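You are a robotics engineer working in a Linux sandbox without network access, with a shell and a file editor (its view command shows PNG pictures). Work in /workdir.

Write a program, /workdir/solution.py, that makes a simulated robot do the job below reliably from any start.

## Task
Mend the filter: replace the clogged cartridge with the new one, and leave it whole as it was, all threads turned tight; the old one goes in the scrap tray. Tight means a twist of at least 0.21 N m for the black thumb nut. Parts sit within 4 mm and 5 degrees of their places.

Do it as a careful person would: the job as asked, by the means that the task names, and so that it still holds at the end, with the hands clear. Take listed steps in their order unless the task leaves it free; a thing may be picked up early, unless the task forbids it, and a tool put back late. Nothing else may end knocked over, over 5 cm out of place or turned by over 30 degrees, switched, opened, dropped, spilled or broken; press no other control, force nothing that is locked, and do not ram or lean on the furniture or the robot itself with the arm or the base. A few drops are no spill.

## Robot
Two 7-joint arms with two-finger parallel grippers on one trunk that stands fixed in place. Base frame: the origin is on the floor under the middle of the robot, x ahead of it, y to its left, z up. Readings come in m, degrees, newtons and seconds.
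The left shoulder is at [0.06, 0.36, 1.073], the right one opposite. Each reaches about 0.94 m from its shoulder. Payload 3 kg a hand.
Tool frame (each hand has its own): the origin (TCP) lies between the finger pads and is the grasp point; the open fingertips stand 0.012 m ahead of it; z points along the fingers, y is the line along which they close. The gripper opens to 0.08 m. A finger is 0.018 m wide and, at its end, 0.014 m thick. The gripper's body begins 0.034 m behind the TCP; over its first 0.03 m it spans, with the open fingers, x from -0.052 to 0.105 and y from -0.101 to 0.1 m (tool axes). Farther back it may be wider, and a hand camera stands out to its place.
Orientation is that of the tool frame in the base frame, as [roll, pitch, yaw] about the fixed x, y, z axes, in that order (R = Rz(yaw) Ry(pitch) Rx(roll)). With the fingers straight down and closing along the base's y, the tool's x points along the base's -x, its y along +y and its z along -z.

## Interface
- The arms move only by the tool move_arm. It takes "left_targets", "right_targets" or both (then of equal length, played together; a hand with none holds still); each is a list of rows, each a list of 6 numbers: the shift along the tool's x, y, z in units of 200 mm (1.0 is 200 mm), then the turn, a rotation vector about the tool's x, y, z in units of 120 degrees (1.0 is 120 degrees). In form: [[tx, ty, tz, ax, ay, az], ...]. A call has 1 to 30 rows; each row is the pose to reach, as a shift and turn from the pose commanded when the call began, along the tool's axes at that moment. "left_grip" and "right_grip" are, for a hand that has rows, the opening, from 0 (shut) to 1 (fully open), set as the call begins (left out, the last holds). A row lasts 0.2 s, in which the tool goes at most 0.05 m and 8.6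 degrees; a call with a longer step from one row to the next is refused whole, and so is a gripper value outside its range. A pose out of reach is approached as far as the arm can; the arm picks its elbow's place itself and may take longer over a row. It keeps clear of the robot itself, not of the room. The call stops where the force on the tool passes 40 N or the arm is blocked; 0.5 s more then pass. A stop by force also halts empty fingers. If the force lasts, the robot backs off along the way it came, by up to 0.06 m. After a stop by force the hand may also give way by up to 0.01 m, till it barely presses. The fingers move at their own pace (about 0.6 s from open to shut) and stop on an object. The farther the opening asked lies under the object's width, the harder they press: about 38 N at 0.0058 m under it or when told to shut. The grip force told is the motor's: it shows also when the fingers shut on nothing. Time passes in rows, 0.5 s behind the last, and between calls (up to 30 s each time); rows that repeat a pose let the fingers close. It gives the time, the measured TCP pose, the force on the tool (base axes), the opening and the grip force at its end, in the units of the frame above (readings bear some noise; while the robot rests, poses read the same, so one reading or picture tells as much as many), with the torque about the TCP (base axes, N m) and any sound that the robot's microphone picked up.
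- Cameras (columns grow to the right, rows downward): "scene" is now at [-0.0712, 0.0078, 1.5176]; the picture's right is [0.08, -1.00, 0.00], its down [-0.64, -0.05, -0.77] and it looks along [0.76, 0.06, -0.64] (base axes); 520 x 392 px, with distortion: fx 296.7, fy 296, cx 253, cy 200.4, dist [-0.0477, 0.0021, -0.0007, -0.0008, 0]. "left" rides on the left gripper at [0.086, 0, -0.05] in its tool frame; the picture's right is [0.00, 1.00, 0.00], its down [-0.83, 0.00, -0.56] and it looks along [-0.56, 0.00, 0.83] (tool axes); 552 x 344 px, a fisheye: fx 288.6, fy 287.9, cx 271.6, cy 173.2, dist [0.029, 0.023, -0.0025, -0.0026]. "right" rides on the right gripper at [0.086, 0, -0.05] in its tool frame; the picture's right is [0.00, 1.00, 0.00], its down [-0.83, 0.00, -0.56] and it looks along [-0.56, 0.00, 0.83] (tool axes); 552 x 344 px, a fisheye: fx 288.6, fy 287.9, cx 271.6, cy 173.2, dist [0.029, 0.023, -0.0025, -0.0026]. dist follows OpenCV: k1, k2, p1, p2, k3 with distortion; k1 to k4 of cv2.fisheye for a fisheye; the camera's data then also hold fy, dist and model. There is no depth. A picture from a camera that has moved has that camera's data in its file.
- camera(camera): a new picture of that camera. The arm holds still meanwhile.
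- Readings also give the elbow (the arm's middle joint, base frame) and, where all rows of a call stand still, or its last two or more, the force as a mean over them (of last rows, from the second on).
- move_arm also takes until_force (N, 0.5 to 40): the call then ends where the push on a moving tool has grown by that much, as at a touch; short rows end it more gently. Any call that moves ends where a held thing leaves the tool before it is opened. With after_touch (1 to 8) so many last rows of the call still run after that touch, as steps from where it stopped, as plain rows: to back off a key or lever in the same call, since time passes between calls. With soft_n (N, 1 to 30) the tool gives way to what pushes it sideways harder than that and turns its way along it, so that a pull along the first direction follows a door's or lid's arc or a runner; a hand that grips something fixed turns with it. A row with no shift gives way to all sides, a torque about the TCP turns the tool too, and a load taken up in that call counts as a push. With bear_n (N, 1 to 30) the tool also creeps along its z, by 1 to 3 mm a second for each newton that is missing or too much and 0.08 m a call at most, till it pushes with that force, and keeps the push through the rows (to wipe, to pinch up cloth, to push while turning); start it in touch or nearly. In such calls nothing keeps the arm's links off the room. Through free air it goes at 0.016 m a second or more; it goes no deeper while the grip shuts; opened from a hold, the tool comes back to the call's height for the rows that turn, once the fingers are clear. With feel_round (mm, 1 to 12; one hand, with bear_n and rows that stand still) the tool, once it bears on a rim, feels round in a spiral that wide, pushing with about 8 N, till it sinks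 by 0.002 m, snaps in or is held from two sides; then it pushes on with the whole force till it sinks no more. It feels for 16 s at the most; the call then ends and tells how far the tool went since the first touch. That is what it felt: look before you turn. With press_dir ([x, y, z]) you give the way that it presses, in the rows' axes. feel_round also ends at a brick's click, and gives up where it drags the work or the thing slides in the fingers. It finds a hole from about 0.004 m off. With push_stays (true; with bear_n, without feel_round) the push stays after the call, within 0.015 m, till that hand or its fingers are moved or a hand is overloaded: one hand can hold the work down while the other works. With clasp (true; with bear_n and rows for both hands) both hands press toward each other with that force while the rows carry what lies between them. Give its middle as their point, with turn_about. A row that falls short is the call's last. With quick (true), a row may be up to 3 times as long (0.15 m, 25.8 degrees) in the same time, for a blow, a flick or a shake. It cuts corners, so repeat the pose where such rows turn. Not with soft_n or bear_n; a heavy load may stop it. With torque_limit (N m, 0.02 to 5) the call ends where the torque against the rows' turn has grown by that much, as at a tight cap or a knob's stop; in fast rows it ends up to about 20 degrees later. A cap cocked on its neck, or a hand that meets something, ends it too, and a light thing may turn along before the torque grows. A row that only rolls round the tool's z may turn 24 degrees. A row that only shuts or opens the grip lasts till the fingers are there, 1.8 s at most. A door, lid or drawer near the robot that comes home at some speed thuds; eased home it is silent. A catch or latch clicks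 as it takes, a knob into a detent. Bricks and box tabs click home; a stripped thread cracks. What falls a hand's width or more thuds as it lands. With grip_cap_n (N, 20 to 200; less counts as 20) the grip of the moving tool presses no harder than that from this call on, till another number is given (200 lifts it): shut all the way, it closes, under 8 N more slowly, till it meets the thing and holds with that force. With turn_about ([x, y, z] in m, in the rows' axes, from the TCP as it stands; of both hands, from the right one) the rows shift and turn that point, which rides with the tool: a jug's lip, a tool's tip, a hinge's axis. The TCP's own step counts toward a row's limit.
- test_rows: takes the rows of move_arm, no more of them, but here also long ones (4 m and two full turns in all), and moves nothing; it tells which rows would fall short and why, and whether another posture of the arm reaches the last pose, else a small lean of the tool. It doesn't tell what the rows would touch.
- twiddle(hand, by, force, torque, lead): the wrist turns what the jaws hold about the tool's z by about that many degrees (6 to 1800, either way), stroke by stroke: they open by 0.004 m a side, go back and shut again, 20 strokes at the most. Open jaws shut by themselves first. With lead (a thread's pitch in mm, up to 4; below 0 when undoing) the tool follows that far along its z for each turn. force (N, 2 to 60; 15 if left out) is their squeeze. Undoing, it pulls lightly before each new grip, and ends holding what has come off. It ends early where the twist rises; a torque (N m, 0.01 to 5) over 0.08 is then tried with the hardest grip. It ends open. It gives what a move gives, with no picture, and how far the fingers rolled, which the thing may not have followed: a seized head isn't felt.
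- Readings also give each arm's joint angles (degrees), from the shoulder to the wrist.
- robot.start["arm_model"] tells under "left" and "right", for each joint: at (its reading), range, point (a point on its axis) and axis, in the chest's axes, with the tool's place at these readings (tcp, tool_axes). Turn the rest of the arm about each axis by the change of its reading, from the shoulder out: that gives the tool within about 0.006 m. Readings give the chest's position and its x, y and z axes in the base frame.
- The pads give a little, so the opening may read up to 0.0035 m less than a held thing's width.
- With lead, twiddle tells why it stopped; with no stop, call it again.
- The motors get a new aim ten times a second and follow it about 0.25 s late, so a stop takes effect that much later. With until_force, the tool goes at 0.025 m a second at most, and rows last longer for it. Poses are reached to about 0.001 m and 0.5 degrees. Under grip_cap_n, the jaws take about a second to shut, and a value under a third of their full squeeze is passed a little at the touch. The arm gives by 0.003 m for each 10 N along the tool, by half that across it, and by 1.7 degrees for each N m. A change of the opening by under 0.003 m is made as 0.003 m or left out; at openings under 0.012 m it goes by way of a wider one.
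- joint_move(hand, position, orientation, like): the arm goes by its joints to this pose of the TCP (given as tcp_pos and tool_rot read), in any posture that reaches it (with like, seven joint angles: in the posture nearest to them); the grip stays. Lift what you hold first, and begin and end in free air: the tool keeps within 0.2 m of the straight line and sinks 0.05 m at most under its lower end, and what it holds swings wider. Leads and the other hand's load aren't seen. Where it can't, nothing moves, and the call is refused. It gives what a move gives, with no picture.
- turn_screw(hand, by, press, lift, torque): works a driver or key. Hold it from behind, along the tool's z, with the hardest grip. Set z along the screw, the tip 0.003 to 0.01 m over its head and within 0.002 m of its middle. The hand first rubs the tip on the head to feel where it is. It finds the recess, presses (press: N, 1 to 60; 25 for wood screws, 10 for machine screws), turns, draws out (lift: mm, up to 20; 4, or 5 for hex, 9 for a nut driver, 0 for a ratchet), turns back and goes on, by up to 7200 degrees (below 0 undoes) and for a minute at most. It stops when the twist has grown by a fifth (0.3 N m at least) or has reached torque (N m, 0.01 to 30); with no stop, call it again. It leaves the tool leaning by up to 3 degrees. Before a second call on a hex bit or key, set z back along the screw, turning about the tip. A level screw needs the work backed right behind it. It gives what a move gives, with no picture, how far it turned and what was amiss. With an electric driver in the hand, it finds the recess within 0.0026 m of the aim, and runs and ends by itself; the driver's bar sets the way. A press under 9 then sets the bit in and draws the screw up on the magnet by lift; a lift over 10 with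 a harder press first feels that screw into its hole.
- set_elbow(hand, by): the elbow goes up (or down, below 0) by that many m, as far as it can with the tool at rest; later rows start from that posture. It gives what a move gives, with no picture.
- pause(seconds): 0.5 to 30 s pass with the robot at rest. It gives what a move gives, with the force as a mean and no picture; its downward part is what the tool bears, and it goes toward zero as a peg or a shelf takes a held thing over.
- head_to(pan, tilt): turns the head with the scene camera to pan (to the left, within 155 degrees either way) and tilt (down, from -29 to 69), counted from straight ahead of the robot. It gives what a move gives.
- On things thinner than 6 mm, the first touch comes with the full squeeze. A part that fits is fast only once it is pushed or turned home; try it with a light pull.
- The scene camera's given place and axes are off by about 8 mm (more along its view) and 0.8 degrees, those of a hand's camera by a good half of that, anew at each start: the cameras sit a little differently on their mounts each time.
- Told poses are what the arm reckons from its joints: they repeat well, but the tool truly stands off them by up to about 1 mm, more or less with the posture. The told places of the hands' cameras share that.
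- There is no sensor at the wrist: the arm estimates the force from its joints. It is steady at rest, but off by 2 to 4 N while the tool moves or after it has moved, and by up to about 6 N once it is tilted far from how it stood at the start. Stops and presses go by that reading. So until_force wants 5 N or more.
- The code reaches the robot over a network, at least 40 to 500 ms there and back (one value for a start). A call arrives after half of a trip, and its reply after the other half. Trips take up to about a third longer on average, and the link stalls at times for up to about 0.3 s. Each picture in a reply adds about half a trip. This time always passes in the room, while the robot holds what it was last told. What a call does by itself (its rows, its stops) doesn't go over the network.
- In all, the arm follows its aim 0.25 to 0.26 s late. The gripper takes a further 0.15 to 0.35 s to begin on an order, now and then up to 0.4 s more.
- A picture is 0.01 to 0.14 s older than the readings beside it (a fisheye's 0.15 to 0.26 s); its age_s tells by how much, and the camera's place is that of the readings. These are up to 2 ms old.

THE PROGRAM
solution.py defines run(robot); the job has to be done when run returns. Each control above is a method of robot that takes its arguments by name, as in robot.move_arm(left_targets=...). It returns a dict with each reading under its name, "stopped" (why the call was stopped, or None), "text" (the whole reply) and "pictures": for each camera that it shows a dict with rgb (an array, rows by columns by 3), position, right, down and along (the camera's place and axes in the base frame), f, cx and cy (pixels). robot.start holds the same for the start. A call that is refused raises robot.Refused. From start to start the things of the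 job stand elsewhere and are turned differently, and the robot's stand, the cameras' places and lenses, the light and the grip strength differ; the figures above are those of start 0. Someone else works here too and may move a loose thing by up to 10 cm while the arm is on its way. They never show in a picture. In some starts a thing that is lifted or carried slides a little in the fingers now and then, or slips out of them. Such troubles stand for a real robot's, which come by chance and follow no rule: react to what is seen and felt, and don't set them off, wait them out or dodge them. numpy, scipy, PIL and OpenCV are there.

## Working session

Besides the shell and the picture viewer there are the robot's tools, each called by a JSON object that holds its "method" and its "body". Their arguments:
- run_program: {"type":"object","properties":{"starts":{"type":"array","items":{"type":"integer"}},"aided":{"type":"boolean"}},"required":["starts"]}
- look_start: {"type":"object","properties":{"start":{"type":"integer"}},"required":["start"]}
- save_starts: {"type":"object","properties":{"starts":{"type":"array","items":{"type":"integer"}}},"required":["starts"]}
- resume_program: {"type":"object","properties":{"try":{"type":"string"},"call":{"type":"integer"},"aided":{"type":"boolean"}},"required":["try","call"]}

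Start 0 reads:
time: 0.0
left_tcp_pos: [0.4955, 0.1613, 1.1939]
left_tool_rot: [180.0, -0.1, 179.9]
left_contact_force: [0.0, 0.0, 0.0]
left_ft_torque: [0.0, 0.0, 0.0]
left_finger_gap: 0.08
left_gripper_force: 0.1
left_joint angles: [13.8, -15.2, 9.4, 116.8, 2.5, 78.2, 22.3]
left_elbow: [0.053, 0.3479, 1.3991]
right_tcp_pos: [0.5813, -0.2599, 1.1778]
right_tool_rot: [-179.9, 0.0, -180.0]
right_contact_force: [0.0, 0.0, 0.0]
right_ft_torque: [0.0, 0.0, 0.0]
right_finger_gap: 0.08
right_gripper_force: 0.0
right_joint angles: [4.9, -5.8, 5.7, 109.4, 0.5, 76.4, 10.4]
right_elbow: [0.109, -0.3478, 1.396]
chest position: [-0.0001, -0.0001, 1.0732]
chest axes: [[1.0, -0.0002, 0.0], [0.0002, 1.0, 0.0], [0.0, 0.0, 1.0]]
head pan, tilt: [4.8, 40.0]
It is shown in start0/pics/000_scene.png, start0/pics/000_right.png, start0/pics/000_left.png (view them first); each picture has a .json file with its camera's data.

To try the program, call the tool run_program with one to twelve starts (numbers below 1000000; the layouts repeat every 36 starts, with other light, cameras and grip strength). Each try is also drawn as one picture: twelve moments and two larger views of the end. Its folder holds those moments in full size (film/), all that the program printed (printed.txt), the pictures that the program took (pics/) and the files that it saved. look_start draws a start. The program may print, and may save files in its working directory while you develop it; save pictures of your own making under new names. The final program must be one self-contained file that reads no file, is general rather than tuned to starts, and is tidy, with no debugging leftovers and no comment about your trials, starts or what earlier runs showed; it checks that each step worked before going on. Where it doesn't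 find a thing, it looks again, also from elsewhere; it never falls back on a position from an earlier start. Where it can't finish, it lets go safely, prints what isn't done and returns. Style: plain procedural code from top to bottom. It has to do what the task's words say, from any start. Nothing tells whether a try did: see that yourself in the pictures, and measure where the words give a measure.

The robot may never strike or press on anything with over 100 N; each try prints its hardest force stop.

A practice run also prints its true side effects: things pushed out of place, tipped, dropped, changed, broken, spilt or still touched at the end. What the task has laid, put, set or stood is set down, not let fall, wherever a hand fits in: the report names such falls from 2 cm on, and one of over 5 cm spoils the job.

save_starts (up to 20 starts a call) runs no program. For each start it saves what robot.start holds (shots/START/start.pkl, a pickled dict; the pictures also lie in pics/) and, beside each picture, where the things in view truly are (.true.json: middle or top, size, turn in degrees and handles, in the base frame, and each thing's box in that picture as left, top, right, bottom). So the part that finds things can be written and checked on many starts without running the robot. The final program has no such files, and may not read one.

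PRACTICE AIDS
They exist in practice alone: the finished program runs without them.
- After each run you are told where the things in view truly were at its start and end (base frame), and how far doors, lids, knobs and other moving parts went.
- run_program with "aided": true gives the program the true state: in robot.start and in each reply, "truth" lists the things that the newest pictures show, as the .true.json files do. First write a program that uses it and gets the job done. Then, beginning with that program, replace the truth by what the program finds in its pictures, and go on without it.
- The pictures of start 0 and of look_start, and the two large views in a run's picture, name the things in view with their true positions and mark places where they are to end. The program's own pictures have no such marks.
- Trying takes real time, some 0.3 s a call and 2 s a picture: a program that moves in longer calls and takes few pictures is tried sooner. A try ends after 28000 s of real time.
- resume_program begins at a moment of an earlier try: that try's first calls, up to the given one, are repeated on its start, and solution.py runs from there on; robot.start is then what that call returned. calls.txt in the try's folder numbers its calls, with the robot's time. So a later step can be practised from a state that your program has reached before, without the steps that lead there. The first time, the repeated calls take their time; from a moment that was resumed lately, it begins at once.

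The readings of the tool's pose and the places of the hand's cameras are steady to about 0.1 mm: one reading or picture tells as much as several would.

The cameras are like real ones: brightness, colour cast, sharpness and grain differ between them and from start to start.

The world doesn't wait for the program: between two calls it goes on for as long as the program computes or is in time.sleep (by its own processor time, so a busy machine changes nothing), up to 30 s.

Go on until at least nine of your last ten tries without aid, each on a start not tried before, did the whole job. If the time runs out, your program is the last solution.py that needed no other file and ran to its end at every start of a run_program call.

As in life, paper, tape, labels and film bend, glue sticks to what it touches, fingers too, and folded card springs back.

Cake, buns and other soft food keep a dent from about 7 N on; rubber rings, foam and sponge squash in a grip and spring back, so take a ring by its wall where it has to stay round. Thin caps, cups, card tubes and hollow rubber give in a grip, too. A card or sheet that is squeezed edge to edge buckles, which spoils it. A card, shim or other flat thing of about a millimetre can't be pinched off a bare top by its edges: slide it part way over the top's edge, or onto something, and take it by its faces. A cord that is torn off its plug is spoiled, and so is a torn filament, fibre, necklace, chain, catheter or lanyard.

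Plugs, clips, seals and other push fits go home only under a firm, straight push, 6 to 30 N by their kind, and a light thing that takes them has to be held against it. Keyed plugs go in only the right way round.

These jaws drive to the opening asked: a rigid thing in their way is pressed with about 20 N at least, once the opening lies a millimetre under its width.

```bash
cd /workdir; ls -laR . | head -50; cat start0/pics/*.json; nproc; free -g
```

```text
.:
total 16
drwxr-xr-x  4 agent agent 4096 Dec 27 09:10 .
drwxr-xr-x 22 root  root  4096 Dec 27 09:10 ..
drwxr-xr-x  2 agent agent 4096 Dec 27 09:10 pics
drwxr-xr-x  3 agent agent 4096 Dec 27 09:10 start0

./pics:
total 8
drwxr-xr-x 2 agent agent 4096 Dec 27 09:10 .
drwxr-xr-x 4 agent agent 4096 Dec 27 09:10 ..

./start0:
total 12
drwxr-xr-x 3 agent agent 4096 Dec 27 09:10 .
drwxr-xr-x 4 agent agent 4096 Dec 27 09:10 ..
drwxr-xr-x 2 agent agent 4096 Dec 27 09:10 pics

./start0/pics:
total 852
drwxr-xr-x 2 agent agent   4096 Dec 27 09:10 .
drwxr-xr-x 3 agent agent   4096 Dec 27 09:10 ..
-rw-r--r-- 1 agent agent    271 Jan  1  1970 000_left.json
-rw-r--r-- 1 agent agent 270431 Jan  1  1970 000_left.png
-rw-r--r-- 1 agent agent    270 Jan  1  1970 000_right.json
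-rw-r--r-- 1 agent agent 265195 Jan  1  1970 000_right.png
-rw-r--r-- 1 agent agent    278 Jan  1  1970 000_scene.json
-rw-r--r-- 1 agent agent 309460 Jan  1  1970 000_scene.png
{"position": [0.4096, 0.1616, 1.2446], "right": [0.0016, 1.0, -0.001], "down": [0.8282, -0.0008, 0.5604], "along": [0.5604, -0.0017, -0.8282], "f": 288.6, "cx": 271.6, "cy": 173.2, "fy": 287.9, "dist": [0.029, 0.023, -0.0025, -0.0026], "model": "fisheye", "age_s": 0.237}{"position": [0.4951, -0.2598, 1.2279], "right": [0.0008, 1.0, -0.0025], "down": [0.8278, 0.0007, 0.561], "along": [0.561, -0.0024, -0.8278], "f": 288.6, "cx": 271.6, "cy": 173.2, "fy": 287.9, "dist": [0.029, 0.023, -0.0025, -0.0026], "model": "fisheye", "age_s": 0.197}{"position": [-0.0712, 0.0078, 1.5176], "right": [0.0839, -0.9965, 0.0], "down": [-0.6402, -0.0539, -0.7663], "along": [0.7636, 0.0643, -0.6425], "f": 296.7, "cx": 253.0, "cy": 200.4, "fy": 296.0, "dist": [-0.0477, 0.0021, -0.0007, -0.0008, 0], "model": "radial", "age_s": 0.11}2
               total        used        free      shared  buff/cache   available
Mem:               3           0           3           0           0           3
Swap:              0           0           0
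```

View /workdir/start0/pics/000_scene.png

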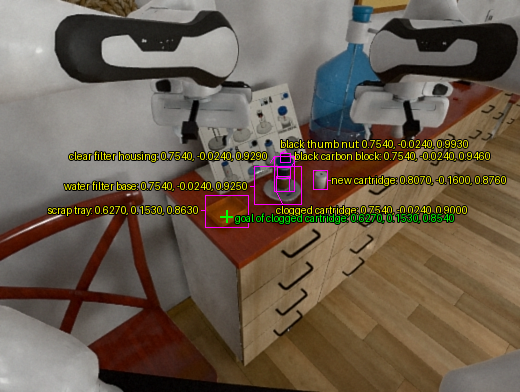

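View /workdir/start0/pics/000_right.png

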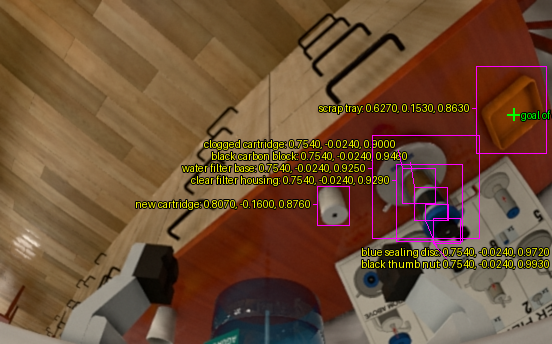

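View /workdir/start0/pics/000_left.png

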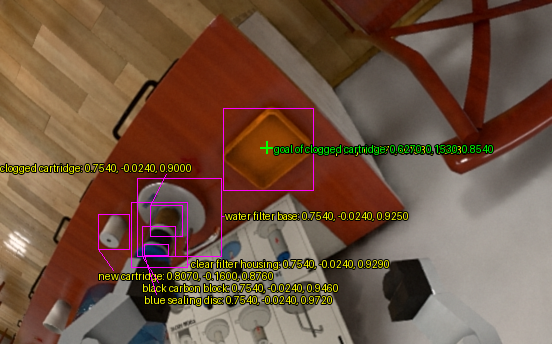

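{"method": "save_starts", "body": {"starts": [0,1,2,3,4,5,6,7,8,9,10,11,12,13,14,15,16,17]}}

```text
shots/0: start.pkl, pics/000_scene.true.json, pics/000_right.true.json, pics/000_left.true.json
shots/1: start.pkl, pics/000_scene.true.json, pics/000_right.true.json, pics/000_left.true.json
shots/2: start.pkl, pics/000_scene.true.json, pics/000_right.true.json, pics/000_left.true.json
shots/3: start.pkl, pics/000_scene.true.json, pics/000_right.true.json, pics/000_left.true.json
shots/4: start.pkl, pics/000_scene.true.json, pics/000_right.true.json, pics/000_left.true.json
shots/5: start.pkl, pics/000_scene.true.json, pics/000_right.true.json, pics/000_left.true.json
shots/6: start.pkl, pics/000_scene.true.json, pics/000_right.true.json, pics/000_left.true.json
shots/7: start.pkl, pics/000_scene.true.json, pics/000_right.true.json, pics/000_left.true.json
shots/8: start.pkl, pics/000_scene.true.json, pics/000_right.true.json, pics/000_left.true.json
shots/9: start.pkl, pics/000_scene.true.json, pics/000_right.true.json, pics/000_left.true.json
shots/10: start.pkl, pics/000_scene.true.json, pics/000_right.true.json, pics/000_left.true.json
shots/11: start.pkl, pics/000_scene.true.json, pics/000_right.true.json, pics/000_left.true.json
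shots/12: start.pkl, pics/000_scene.true.json, pics/000_right.true.json, pics/000_left.true.json
shots/13: start.pkl, pics/000_scene.true.json, pics/000_right.true.json, pics/000_left.true.json
shots/14: start.pkl, pics/000_scene.true.json, pics/000_right.true.json, pics/000_left.true.json
shots/15: start.pkl, pics/000_scene.true.json, pics/000_right.true.json, pics/000_left.true.json
shots/16: start.pkl, pics/000_scene.true.json, pics/000_right.true.json, pics/000_left.true.json
shots/17: start.pkl, pics/000_scene.true.json, pics/000_right.true.json, pics/000_left.true.json
```

{"method": "save_starts", "body": {"starts": [18,19,20,21,22,23,24,25,26,27,28,29,30,31,32,33,34,35]}}

```text
shots/18: start.pkl, pics/000_scene.true.json, pics/000_right.true.json, pics/000_left.true.json
shots/19: start.pkl, pics/000_scene.true.json, pics/000_right.true.json, pics/000_left.true.json
shots/20: start.pkl, pics/000_scene.true.json, pics/000_right.true.json, pics/000_left.true.json
shots/21: start.pkl, pics/000_scene.true.json, pics/000_right.true.json, pics/000_left.true.json
shots/22: start.pkl, pics/000_scene.true.json, pics/000_right.true.json, pics/000_left.true.json
shots/23: start.pkl, pics/000_scene.true.json, pics/000_right.true.json, pics/000_left.true.json
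shots/24: start.pkl, pics/000_scene.true.json, pics/000_right.true.json, pics/000_left.true.json
shots/25: start.pkl, pics/000_scene.true.json, pics/000_right.true.json, pics/000_left.true.json
shots/26: start.pkl, pics/000_scene.true.json, pics/000_right.true.json, pics/000_left.true.json
shots/27: start.pkl, pics/000_scene.true.json, pics/000_right.true.json, pics/000_left.true.json
shots/28: start.pkl, pics/000_scene.true.json, pics/000_right.true.json, pics/000_left.true.json
shots/29: start.pkl, pics/000_scene.true.json, pics/000_right.true.json, pics/000_left.true.json
shots/30: start.pkl, pics/000_scene.true.json, pics/000_right.true.json, pics/000_left.true.json
shots/31: start.pkl, pics/000_scene.true.json, pics/000_right.true.json, pics/000_left.true.json
shots/32: start.pkl, pics/000_scene.true.json, pics/000_right.true.json, pics/000_left.true.json
shots/33: start.pkl, pics/000_scene.true.json, pics/000_right.true.json, pics/000_left.true.json
shots/34: start.pkl, pics/000_scene.true.json, pics/000_right.true.json, pics/000_left.true.json
shots/35: start.pkl, pics/000_scene.true.json, pics/000_right.true.json, pics/000_left.true.json
```

```bash
cd /workdir; ls -R shots/0; cat shots/0/pics/000_scene.true.json; echo; python3 -c "
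import pickle
d=pickle.load(open('shots/0/start.pkl','rb'))
for k,v in d.items():
    if k=='pictures':
        for c,p in v.items():
            print(c,{a:(b if a!='rgb' else b.shape) for a,b in p.items()})
    else: print(k,':',v)
"; python3 -c "import cv2,scipy,numpy,sys;print(cv2.__version__,scipy.__version__,numpy.__version__,sys.version)"; pip list 2>/dev/null
```

```text
shots/0:
pics
start.pkl

shots/0/pics:
000_left.json
000_left.png
000_left.true.json
000_right.json
000_right.png
000_right.true.json
000_scene.json
000_scene.png
000_scene.true.json
{"time_s": 0.0, "things": [{"name": "new cartridge", "centre": [0.807, -0.16, 0.876], "size": [0.042, 0.04, 0.052], "yaw": -47.0, "tilt": 0, "foot_top_z": [0.85, 0.902], "box": [313, 170, 327, 189]}, {"name": "black carbon block", "centre": [0.754, -0.024, 0.946], "size": [0.042, 0.04, 0.04], "yaw": -45.0, "tilt": 0, "foot_top_z": [0.926, 0.966], "box": [277, 167, 290, 178]}, {"name": "blue sealing disc", "centre": [0.754, -0.024, 0.972], "size": [0.042, 0.04, 0.012], "yaw": -45.0, "tilt": 0, "foot_top_z": [0.966, 0.978]}, {"name": "clear filter housing", "centre": [0.754, -0.024, 0.929], "size": [0.058, 0.057, 0.11], "yaw": -45.0, "tilt": 0, "foot_top_z": [0.874, 0.984], "box": [274, 156, 294, 191]}, {"name": "black thumb nut", "centre": [0.754, -0.024, 0.993], "size": [0.032, 0.032, 0.018], "yaw": -45.0, "tilt": 0, "foot_top_z": [0.984, 1.002], "box": [280, 153, 290, 162]}, {"name": "clogged cartridge", "centre": [0.754, -0.024, 0.9], "size": [0.042, 0.04, 0.052], "yaw": -45.0, "tilt": 0, "foot_top_z": [0.874, 0.926], "box": [276, 176, 289, 191]}, {"name": "filter scrap", "top": [0.627, 0.153, 0.854], "size": [0.104, 0.084], "yaw": -45.0}, {"name": "scrap tray", "centre": [0.627, 0.153, 0.863], "size": [0.11, 0.09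, 0.026], "yaw": -45.0, "tilt": 0, "foot_top_z": [0.85, 0.876], "box": [205, 195, 248, 227]}, {"name": "water filter base", "centre": [0.754, -0.024, 0.925], "size": [0.162, 0.132, 0.149], "yaw": -45.0, "tilt": 0, "foot_top_z": [0.85, 0.999], "box": [254, 166, 301, 204]}]}
stopped : None
text : time: 0.0
left_tcp_pos: [0.4955, 0.1613, 1.1939]
left_tool_rot: [180.0, -0.1, 179.9]
left_contact_force: [0.0, 0.0, 0.0]
left_ft_torque: [0.0, 0.0, 0.0]
left_finger_gap: 0.08
left_gripper_force: 0.1
left_joint angles: [13.8, -15.2, 9.4, 116.8, 2.5, 78.2, 22.3]
left_elbow: [0.053, 0.3479, 1.3991]
right_tcp_pos: [0.5813, -0.2599, 1.1778]
right_tool_rot: [-179.9, 0.0, -180.0]
right_contact_force: [0.0, 0.0, 0.0]
right_ft_torque: [0.0, 0.0, 0.0]
right_finger_gap: 0.08
right_gripper_force: 0.0
right_joint angles: [4.9, -5.8, 5.7, 109.4, 0.5, 76.4, 10.4]
right_elbow: [0.109, -0.3478, 1.396]
chest position: [-0.0001, -0.0001, 1.0732]
chest axes: [[1.0, -0.0002, 0.0], [0.0002, 1.0, 0.0], [0.0, 0.0, 1.0]]
head pan, tilt: [4.8, 40.0]
time : 0.0
left_tcp_pos : [0.4955, 0.1613, 1.1939]
left_tool_rot : [180.0, -0.1, 179.9]
left_contact_force : [0.0, 0.0, 0.0]
left_ft_torque : [0.0, 0.0, 0.0]
left_finger_gap : 0.08
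left_gripper_force : 0.1
left_joint angles : [13.8, -15.2, 9.4, 116.8, 2.5, 78.2, 22.3]
left_elbow : [0.053, 0.3479, 1.3991]
right_tcp_pos : [0.5813, -0.2599, 1.1778]
right_tool_rot : [-179.9, 0.0, -180.0]
right_contact_force : [0.0, 0.0, 0.0]
right_ft_torque : [0.0, 0.0, 0.0]
right_finger_gap : 0.08
right_gripper_force : 0.0
right_joint angles : [4.9, -5.8, 5.7, 109.4, 0.5, 76.4, 10.4]
right_elbow : [0.109, -0.3478, 1.396]
chest position : [-0.0001, -0.0001, 1.0732]
chest axes : [[1.0, -0.0002, 0.0], [0.0002, 1.0, 0.0], [0.0, 0.0, 1.0]]
head pan, tilt : [4.8, 40.0]
scene {'position': array([-0.0712,  0.0078,  1.5176]), 'right': array([ 0.0839, -0.9965,  0.    ]), 'down': array([-0.6402, -0.0539, -0.7663]), 'along': array([ 0.7636,  0.0643, -0.6425]), 'f': 296.7, 'cx': 253.0, 'cy': 200.4, 'fy': 296.0, 'dist': array([-0.0477,  0.0021, -0.0007, -0.0008,  0.    ]), 'model': 'radial', 'age_s': 0.11, 'rgb': (392, 520, 3)}
right {'position': array([ 0.4951, -0.2598,  1.2279]), 'right': array([ 8.0e-04,  1.0e+00, -2.5e-03]), 'down': array([8.278e-01, 7.000e-04, 5.610e-01]), 'along': array([ 0.561 , -0.0024, -0.8278]), 'f': 288.6, 'cx': 271.6, 'cy': 173.2, 'fy': 287.9, 'dist': array([ 0.029 ,  0.023 , -0.0025, -0.0026]), 'model': 'fisheye', 'age_s': 0.197, 'rgb': (344, 552, 3)}
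left {'position': array([0.4096, 0.1616, 1.2446]), 'right': array([ 0.0016,  1.    , -0.001 ]), 'down': array([ 8.282e-01, -8.000e-04,  5.604e-01]), 'along': array([ 0.5604, -0.0017, -0.8282]), 'f': 288.6, 'cx': 271.6, 'cy': 173.2, 'fy': 287.9, 'dist': array([ 0.029 ,  0.023 , -0.0025, -0.0026]), 'model': 'fisheye', 'age_s': 0.237, 'rgb': (344, 552, 3)}
arm_model : {'left': {'at': [13.82, -15.18, 9.41, 116.84, 2.54, 78.21, 22.34], 'range': [[-164.0, 164.0], [-99.0, 99.0], [-164.0, 164.0], [6.0, 174.0], [-164.0, 164.0], [-33.0, 179.0], [-209.0, 119.0]], 'point': [[0.06, 0.36, 0.0], [0.06, 0.36, 0.0], [-0.0203, 0.3798, 0.305], [0.0527, 0.3479, 0.3263], [0.4145, 0.1949, 0.3281], [0.4145, 0.1949, 0.3281], [0.4957, 0.1614, 0.221]], 'axis': [[0.0, 0.0, -1.0], [0.239, 0.971, 0.0], [0.2542, -0.0626, -0.9651], [0.389, 0.9203, 0.0428], [-0.9049, 0.3729, 0.2054], [0.3809, 0.9246, -0.0006], [0.0013, 0.0001, 1.0]], 'slides': [False, False, False, False, False, False, False], 'tcp': [0.4956, 0.1614, 0.121], 'tool_axes': [[-1.0, 0.0009, 0.0013], [0.0009, 1.0, -0.0001], [-0.0013, -0.0001, -1.0]]}, 'right': {'at': [4.91, -5.77, 5.7, 109.43, 0.53, 76.36, 10.45], 'range': [[-164.0, 164.0], [-99.0, 99.0], [-164.0, 164.0], [6.0, 174.0], [-164.0, 164.0], [-33.0, 179.0], [-209.0, 119.0]], 'point': [[0.06, -0.36, 0.0], [0.06, -0.36, 0.0], [0.0284, -0.3627, 0.3144], [0.109, -0.3476, 0.3226], [0.495, -0.2756, 0.312], [0.495, -0.2756, 0.312], [0.5815, -0.2597, 0.2049]], 'axis': [[0.0, 0.0, 1.0], [-0.0856, 0.9963, 0.0], [-0.1001, -0.0086, 0.9949], [-0.1836, 0.983, -0.01], [0.9555, 0.1761, -0.2366], [-0.1814, 0.9834, -0.0009], [-0.0005, -0.001, -1.0]], 'slides': [False, False, False, False, False, False, False], 'tcp': [0.5814, -0.2598, 0.1049], 'tool_axes': [[-1.0, -0.0001, 0.0005], [-0.0001, 1.0,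 -0.001], [-0.0005, -0.001, -1.0]]}}
4.12.0 1.16.1 2.3.5 3.13.15 (main, Aug  5 2026, 12:25:43) [GCC 15.3.0]
```

```bash
cd /workdir; cat > summ.py <<'E'
import json,pickle,numpy as np
for s in range(36):
    T={}
    for c in ['scene','left','right']:
        for t in json.load(open(f'shots/{s}/pics/000_{c}.true.json'))['things']:
            T.setdefault(t['name'],t)
    d=pickle.load(open(f'shots/{s}/start.pkl','rb'))
    print('---',s,d['left_tcp_pos'],d['right_tcp_pos'],d['head pan, tilt'],d['chest position'],d['pictures']['scene']['position'])
    for n,t in sorted(T.items()):
        print('   ',n,t.get('centre',t.get('top')),t['size'],t['yaw'],t.get('foot_top_z'))
E
python3 summ.py | head -150
```

```text
--- 0 [0.4955, 0.1613, 1.1939] [0.5813, -0.2599, 1.1778] [4.8, 40.0] [-0.0001, -0.0001, 1.0732] [-0.0712  0.0078  1.5176]
    black carbon block [0.754, -0.024, 0.946] [0.042, 0.04, 0.04] -45.0 [0.926, 0.966]
    black thumb nut [0.754, -0.024, 0.993] [0.032, 0.032, 0.018] -45.0 [0.984, 1.002]
    blue sealing disc [0.754, -0.024, 0.972] [0.042, 0.04, 0.012] -45.0 [0.966, 0.978]
    clear filter housing [0.754, -0.024, 0.929] [0.058, 0.057, 0.11] -45.0 [0.874, 0.984]
    clogged cartridge [0.754, -0.024, 0.9] [0.042, 0.04, 0.052] -45.0 [0.874, 0.926]
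    filter scrap [0.627, 0.153, 0.854] [0.104, 0.084] -45.0 None
    new cartridge [0.807, -0.16, 0.876] [0.042, 0.04, 0.052] -47.0 [0.85, 0.902]
    scrap tray [0.627, 0.153, 0.863] [0.11, 0.09, 0.026] -45.0 [0.85, 0.876]
    water filter base [0.754, -0.024, 0.925] [0.162, 0.132, 0.149] -45.0 [0.85, 0.999]
--- 1 [0.5925, 0.1671, 1.2362] [0.5524, -0.2385, 1.206] [2.1, 37.2] [-0.0, -0.0, 1.073] [-0.0689  0.0035  1.5222]
    black carbon block [0.716, -0.05, 0.946] [0.042, 0.04, 0.04] -90.0 [0.926, 0.966]
    black thumb nut [0.716, -0.05, 0.993] [0.032, 0.032, 0.018] -90.0 [0.984, 1.002]
    blue sealing disc [0.716, -0.05, 0.972] [0.042, 0.04, 0.012] -90.0 [0.966, 0.978]
    clear filter housing [0.716, -0.05, 0.929] [0.058, 0.057, 0.11] -90.0 [0.874, 0.984]
    clogged cartridge [0.716, -0.05, 0.9] [0.042, 0.04, 0.052] -90.0 [0.874, 0.926]
    filter scrap [0.751, 0.165, 0.854] [0.104, 0.084] -90.0 None
    new cartridge [0.774, -0.188, 0.876] [0.042, 0.04, 0.052] -53.0 [0.85, 0.902]
    scrap tray [0.751, 0.165, 0.863] [0.11, 0.09, 0.026] -90.0 [0.85, 0.876]
    water bottle with pump [0.798, -0.52, 1.09] [0.27, 0.347, 0.48] -90.0 [0.85, 1.33]
    water filter base [0.716, -0.05, 0.925] [0.162, 0.132, 0.149] -90.0 [0.85, 0.999]
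--- 2 [0.4916, 0.1884, 1.2386] [0.6552, -0.2458, 1.1753] [-0.3, 37.2] [-0.0001, -0.0002, 1.0729] [-6.8900e-02 -4.0000e-04  1.5221e+00]
    black carbon block [0.766, -0.05, 0.946] [0.042, 0.04, 0.04] -90.0 [0.926, 0.966]
    black thumb nut [0.766, -0.05, 0.993] [0.032, 0.032, 0.018] -90.0 [0.984, 1.002]
    blue sealing disc [0.766, -0.05, 0.972] [0.042, 0.04, 0.012] -90.0 [0.966, 0.978]
    clear filter housing [0.766, -0.05, 0.929] [0.058, 0.057, 0.11] -90.0 [0.874, 0.984]
    clogged cartridge [0.766, -0.05, 0.9] [0.042, 0.04, 0.052] -90.0 [0.874, 0.926]
    filter scrap [0.801, 0.165, 0.854] [0.104, 0.084] -90.0 None
    new cartridge [0.665, -0.222, 0.876] [0.042, 0.04, 0.052] -12.0 [0.85, 0.902]
    water bottle with pump [0.848, -0.52, 1.09] [0.27, 0.347, 0.48] -90.0 [0.85, 1.33]
    water filter base [0.766, -0.05, 0.925] [0.162, 0.132, 0.149] -90.0 [0.85, 0.999]
    water filter leaflet [0.957, -0.084, 0.983] [0.42, 0.193, 0.265] -90.0 [0.85, 1.115]
--- 3 [0.5022, 0.2716, 1.1718] [0.4856, -0.175, 1.1924] [4.0, 37.3] [-0.0001, 0.0002, 1.073] [-0.0692  0.0066  1.5219]
    black carbon block [0.716, 0.0, 0.946] [0.042, 0.04, 0.04] -90.0 [0.926, 0.966]
    black thumb nut [0.716, 0.0, 0.993] [0.032, 0.032, 0.018] -90.0 [0.984, 1.002]
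    blue sealing disc [0.716, 0.0, 0.972] [0.042, 0.04, 0.012] -90.0 [0.966, 0.978]
    clear filter housing [0.716, 0.0, 0.929] [0.058, 0.057, 0.11] -90.0 [0.874, 0.984]
    clogged cartridge [0.716, 0.0, 0.9] [0.042, 0.04, 0.052] -90.0 [0.874, 0.926]
    filter scrap [0.751, 0.215, 0.854] [0.104, 0.084] -90.0 None
    new cartridge [0.74, -0.146, 0.876] [0.042, 0.04, 0.052] -131.0 [0.85, 0.902]
    scrap tray [0.751, 0.215, 0.863] [0.11, 0.09, 0.026] -90.0 [0.85, 0.876]
    water filter base [0.716, 0.0, 0.925] [0.162, 0.132, 0.149] -90.0 [0.85, 0.999]
--- 4 [0.5679, 0.2102, 1.1732] [0.6323, -0.2557, 1.2267] [-5.5, 29.6] [0.0001, -0.0, 1.0731] [-0.0647 -0.0095  1.5352]
    black carbon block [0.716, -0.05, 0.946] [0.042, 0.04, 0.04] -90.0 [0.926, 0.966]
    black thumb nut [0.716, -0.05, 0.993] [0.032, 0.032, 0.018] -90.0 [0.984, 1.002]
    blue sealing disc [0.716, -0.05, 0.972] [0.042, 0.04, 0.012] -90.0 [0.966, 0.978]
    clear filter housing [0.716, -0.05, 0.929] [0.058, 0.057, 0.11] -90.0 [0.874, 0.984]
    clogged cartridge [0.716, -0.05, 0.9] [0.042, 0.04, 0.052] -90.0 [0.874, 0.926]
    filter scrap [0.751, 0.165, 0.854] [0.104, 0.084] -90.0 None
    new cartridge [0.639, -0.256, 0.876] [0.042, 0.04, 0.052] 155.0 [0.85, 0.902]
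    scrap tray [0.751, 0.165, 0.863] [0.11, 0.09, 0.026] -90.0 [0.85, 0.876]
    water bottle with pump [0.798, -0.52, 1.09] [0.27, 0.347, 0.48] -90.0 [0.85, 1.33]
    water filter base [0.716, -0.05, 0.925] [0.162, 0.132, 0.149] -90.0 [0.85, 0.999]
--- 5 [0.4751, 0.2841, 1.2007] [0.4873, -0.1898, 1.2242] [6.2, 38.4] [-0.0001, -0.0, 1.0731] [-0.0703  0.0102  1.5202]
    black carbon block [0.716, 0.05, 0.946] [0.042, 0.04, 0.04] -90.0 [0.926, 0.966]
    black thumb nut [0.716, 0.05, 0.993] [0.032, 0.032, 0.018] -90.0 [0.984, 1.002]
    blue sealing disc [0.716, 0.05, 0.972] [0.042, 0.04, 0.012] -90.0 [0.966, 0.978]
    clear filter housing [0.716, 0.05, 0.929] [0.058, 0.057, 0.11] -90.0 [0.874, 0.984]
    clogged cartridge [0.716, 0.05, 0.9] [0.042, 0.04, 0.052] -90.0 [0.874, 0.926]
    filter scrap [0.751, 0.265, 0.854] [0.104, 0.084] -90.0 None
    new cartridge [0.72, -0.171, 0.876] [0.042, 0.04, 0.052] -47.0 [0.85, 0.902]
    scrap tray [0.751, 0.265, 0.863] [0.11, 0.09, 0.026] -90.0 [0.85, 0.876]
--- 6 [0.5716, 0.3265, 1.166] [0.4646, -0.139, 1.2419] [7.9, 38.0] [0.0003, -0.0, 1.0731] [-0.0703  0.0131  1.521 ]
    black carbon block [0.766, 0.05, 0.946] [0.042, 0.04, 0.04] -90.0 [0.926, 0.966]
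    black thumb nut [0.766, 0.05, 0.993] [0.032, 0.032, 0.018] -90.0 [0.984, 1.002]
    blue sealing disc [0.766, 0.05, 0.972] [0.042, 0.04, 0.012] -90.0 [0.966, 0.978]
    clear filter housing [0.766, 0.05, 0.929] [0.058, 0.057, 0.11] -90.0 [0.874, 0.984]
    clogged cartridge [0.766, 0.05, 0.9] [0.042, 0.04, 0.052] -90.0 [0.874, 0.926]
    filter scrap [0.801, 0.265, 0.854] [0.104, 0.084] -90.0 None
    new cartridge [0.688, -0.082, 0.876] [0.042, 0.04, 0.052] -48.0 [0.85, 0.902]
    scrap tray [0.801, 0.265, 0.863] [0.11, 0.09, 0.026] -90.0 [0.85, 0.876]
--- 7 [0.4876, 0.1859, 1.2219] [0.4932, -0.2859, 1.174] [2.4, 39.8] [-0.0, -0.0, 1.0729] [-0.0709  0.0039  1.5179]
    black carbon block [0.716, -0.05, 0.946] [0.042, 0.04, 0.04] -90.0 [0.926, 0.966]
    black thumb nut [0.716, -0.05, 0.993] [0.032, 0.032, 0.018] -90.0 [0.984, 1.002]
    blue sealing disc [0.716, -0.05, 0.972] [0.042, 0.04, 0.012] -90.0 [0.966, 0.978]
    clear filter housing [0.716, -0.05, 0.929] [0.058, 0.057, 0.11] -90.0 [0.874, 0.984]
    clogged cartridge [0.716, -0.05, 0.9] [0.042, 0.04, 0.052] -90.0 [0.874, 0.926]
    filter scrap [0.751, 0.165, 0.854] [0.104, 0.084] -90.0 None
    new cartridge [0.658, -0.199, 0.876] [0.042, 0.04, 0.052] -129.0 [0.85, 0.902]
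    water bottle with pump [0.798, -0.52, 1.09] [0.27, 0.347, 0.48] -90.0 [0.85, 1.33]
    water filter base [0.716, -0.05, 0.925] [0.162, 0.132, 0.149] -90.0 [0.85, 0.999]
--- 8 [0.6052, 0.1995, 1.2271] [0.5106, -0.2127, 1.2653] [-3.6, 37.7] [-0.0001, -0.0002, 1.073] [-0.0694 -0.0059  1.5214]
    black carbon block [0.716, -0.05, 0.946] [0.042, 0.04, 0.04] -90.0 [0.926, 0.966]
    black thumb nut [0.716, -0.05, 0.993] [0.032, 0.032, 0.018] -90.0 [0.984, 1.002]
    blue sealing disc [0.716, -0.05, 0.972] [0.042, 0.04, 0.012] -90.0 [0.966, 0.978]
    clear filter housing [0.716, -0.05, 0.929] [0.058, 0.057, 0.11] -90.0 [0.874, 0.984]
    clogged cartridge [0.716, -0.05, 0.9] [0.042, 0.04, 0.052] -90.0 [0.874, 0.926]
    filter scrap [0.751, 0.165, 0.854] [0.104, 0.084] -90.0 None
    new cartridge [0.66, -0.197, 0.876] [0.042, 0.04, 0.052] 24.0 [0.85, 0.902]
    scrap tray [0.751, 0.165, 0.863] [0.11, 0.09, 0.026] -90.0 [0.85, 0.876]
--- 9 [0.4338, 0.3073, 1.2144] [0.551, -0.1839, 1.2556] [4.8, 37.2] [-0.0001, 0.0, 1.0731] [-0.0691  0.008   1.5223]
    black carbon block [0.766, 0.1, 0.946] [0.042, 0.04, 0.04] -90.0 [0.926, 0.966]
    black thumb nut [0.766, 0.1, 0.993] [0.032, 0.032, 0.018] -90.0 [0.984, 1.002]
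    blue sealing disc [0.766, 0.1, 0.972] [0.042, 0.04, 0.012] -90.0 [0.966, 0.978]
    clear filter housing [0.766, 0.1, 0.929] [0.058, 0.057, 0.11] -90.0 [0.874, 0.984]
    clogged cartridge [0.766, 0.1, 0.9] [0.042, 0.04, 0.052] -90.0 [0.874, 0.926]
    filter scrap [0.801, 0.315, 0.854] [0.104, 0.084] -90.0 None
    new cartridge [0.672, -0.042, 0.876] [0.042, 0.04, 0.052] 98.0 [0.85, 0.902]
    water bottle with pump [0.848, -0.37, 1.09] [0.27, 0.347, 0.48] -90.0 [0.85, 1.33]
--- 10 [0.5548, 0.1586, 1.2589] [0.4823, -0.2042, 1.2631] [2.8, 38.5] [-0.0, 0.0001, 1.073] [-0.0699  0.0045  1.5201]
    black carbon block [0.716, -0.05, 0.946] [0.042, 0.04, 0.04] -90.0 [0.926, 0.966]
    black thumb nut [0.716, -0.05, 0.993] [0.032, 0.032, 0.018] -90.0 [0.984, 1.002]
    clear filter housing [0.716, -0.05, 0.929] [0.058, 0.057, 0.11] -90.0 [0.874, 0.984]
    clogged cartridge [0.716, -0.05, 0.9] [0.042, 0.04, 0.052] -90.0 [0.874, 0.926]
    filter scrap [0.751, 0.165, 0.854] [0.104, 0.084] -90.0 None
    new cartridge [0.76, -0.213, 0.876] [0.042, 0.04, 0.052] -60.0 [0.85, 0.902]
    scrap tray [0.751, 0.165, 0.863] [0.11, 0.09, 0.026] -90.0 [0.85, 0.876]
--- 11 [0.4894, 0.3258, 1.1969] [0.5548, -0.2031, 1.2501] [8.6, 39.0] [-0.0, 0.0001, 1.0729] [-0.0712  0.014   1.5191]
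    black carbon block [0.716, 0.1, 0.946] [0.042, 0.04, 0.04] -90.0 [0.926, 0.966]
    black thumb nut [0.716, 0.1, 0.993] [0.032, 0.032, 0.018] -90.0 [0.984, 1.002]
    blue sealing disc [0.716, 0.1, 0.972] [0.042, 0.04, 0.012] -90.0 [0.966, 0.978]
    clear filter housing [0.716, 0.1, 0.929] [0.058, 0.057, 0.11] -90.0 [0.874, 0.984]
    clogged cartridge [0.716, 0.1, 0.9] [0.042, 0.04, 0.052] -90.0 [0.874, 0.926]
    filter scrap [0.751, 0.315, 0.854] [0.104, 0.084] -90.0 None
    new cartridge [0.665, -0.085, 0.876] [0.042, 0.04, 0.052] 138.0 [0.85, 0.902]
    scrap tray [0.751, 0.315, 0.863] [0.11, 0.09, 0.026] -90.0 [0.85, 0.876]
    water bottle with pump [0.798, -0.37, 1.09] [0.27, 0.347, 0.48] -90.0 [0.85, 1.33]
--- 12 [0.5195, 0.2286, 1.2377] [0.6015, -0.2591, 1.2019] [0.6, 37.4] [-0.0001, -0.0001, 1.073] [-6.9100e-02  1.1000e-03  1.5217e+00]
    black carbon block [0.716, -0.05, 0.946] [0.042, 0.04, 0.04] -90.0 [0.926, 0.966]
    black thumb nut [0.716, -0.05, 0.993] [0.032, 0.032, 0.018] -90.0 [0.984, 1.002]
    blue sealing disc [0.716, -0.05, 0.972] [0.042, 0.04, 0.012] -90.0 [0.966, 0.978]
    clear filter housing [0.716, -0.05, 0.929] [0.058, 0.057, 0.11] -90.0 [0.874, 0.984]
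    clogged cartridge [0.716, -0.05, 0.9] [0.042, 0.04, 0.052] -90.0 [0.874, 0.926]
    filter scrap [0.751, 0.165, 0.854] [0.104, 0.084] -90.0 None
    new cartridge [0.717, -0.172, 0.876] [0.042, 0.04, 0.052] -94.0 [0.85, 0.902]
    scrap tray [0.751, 0.165, 0.863] [0.11, 0.09, 0.026] -90.0 [0.85, 0.876]
    water bottle with pump [0.798, -0.52, 1.09] [0.27, 0.347, 0.48] -90.0 [0.85, 1.33]
    water filter base [0.716, -0.05, 0.925] [0.162, 0.132, 0.149] -90.0 [0.85, 0.999]
    water filter leaflet [0.913, -0.079, 0.983] [0.42, 0.193, 0.265] -90.0 [0.85, 1.115]
--- 13 [0.5653, 0.2698, 1.2132] [0.5532, -0.2139, 1.1991] [8.1, 37.0] [0.0, -0.0001, 1.073] [-0.0697  0.0135  1.5224]
    black carbon block [0.716, 0.1, 0.946] [0.042, 0.04, 0.04] -90.0 [0.926, 0.966]
    black thumb nut [0.716, 0.1, 0.993] [0.032, 0.032, 0.018] -90.0 [0.984, 1.002]
    blue sealing disc [0.716, 0.1, 0.972] [0.042, 0.04, 0.012] -90.0 [0.966, 0.978]
    clear filter housing [0.716, 0.1, 0.929] [0.058, 0.057, 0.11] -90.0 [0.874, 0.984]
    clogged cartridge [0.716, 0.1, 0.9] [0.042, 0.04, 0.052] -90.0 [0.874, 0.926]
    filter scrap [0.751, 0.315, 0.854] [0.104, 0.084] -90.0 None
    new cartridge [0.795, -0.185, 0.876] [0.042, 0.04, 0.052] -42.0 [0.85, 0.902]
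    scrap tray [0.751, 0.315, 0.863] [0.11, 0.09, 0.026] -90.0 [0.85, 0.876]
    water bottle with pump [0.798, -0.37, 1.09] [0.27, 0.347, 0.48] -90.0 [0.85, 1.33]
    water filter base [0.716, 0.1, 0.925] [0.162, 0.132, 0.149] -90.0 [0.85, 0.999]
--- 14 [0.5149, 0.2293, 1.1789] [0.629, -0.1747, 1.163] [8.8, 31.1] [0.0003, 0.0, 1.0729] [-0.0662  0.0151  1.5325]
    black carbon block [0.766, 0.05, 0.946] [0.042, 0.04, 0.04] -90.0 [0.926, 0.966]
    black thumb nut [0.766, 0.05, 0.993] [0.032, 0.032, 0.018] -90.0 [0.984, 1.002]
    blue sealing disc [0.766, 0.05, 0.972] [0.042, 0.04, 0.012] -90.0 [0.966, 0.978]
    clear filter housing [0.766, 0.05, 0.929] [0.058, 0.057, 0.11] -90.0 [0.874, 0.984]
    clogged cartridge [0.766, 0.05, 0.9] [0.042, 0.04, 0.052] -90.0 [0.874, 0.926]
    filter scrap [0.801, 0.265, 0.854] [0.104, 0.084] -90.0 None
    new cartridge [0.8, -0.192, 0.876] [0.042, 0.04, 0.052] -136.0 [0.85, 0.902]
    scrap tray [0.801, 0.265, 0.863] [0.11, 0.09, 0.026] -90.0 [0.85, 0.876]Traceback (most recent call last):
  File "/workdir/summ.py", line 10, in <module>
    print('   ',n,t.get('centre',t.get('top')),t['size'],t['yaw'],t.get('foot_top_z'))
                                               ~^^^^^^^^
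KeyError: 'size'
```

```bash
cd /workdir; cat > mont.py <<'E'
import sys,cv2,numpy as np
def mont(files,out,cols=3,scale=1.0,labels=None):
    ims=[cv2.imread(f) if isinstance(f,str) else f for f in files]
    ims=[cv2.resize(i,None,fx=scale,fy=scale,interpolation=cv2.INTER_CUBIC if scale>1 else cv2.INTER_AREA) for i in ims]
    h=max(i.shape[0] for i in ims);w=max(i.shape[1] for i in ims)
    rows=(len(ims)+cols-1)//cols
    M=np.zeros((rows*h,cols*w,3),np.uint8)
    for k,i in enumerate(ims):
        r,c=divmod(k,cols)
        M[r*h:r*h+i.shape[0],c*w:c*w+i.shape[1]]=i
        lab=labels[k] if labels else (files[k][-28:] if isinstance(files[k],str) else str(k))
        cv2.putText(M,str(lab),(c*w+3,r*h+14),0,0.45,(0,255,255),1)
    cv2.imwrite(out,M)
if __name__=='__main__':
    mont(sys.argv[4:],sys.argv[1],int(sys.argv[2]),float(sys.argv[3]))
E
python3 mont.py m1.png 4 1 $(for i in 0 1 2 3 4 5 6 7 8 9 10 11; do echo shots/$i/pics/000_scene.png; done)
```

```text
(no output)
```

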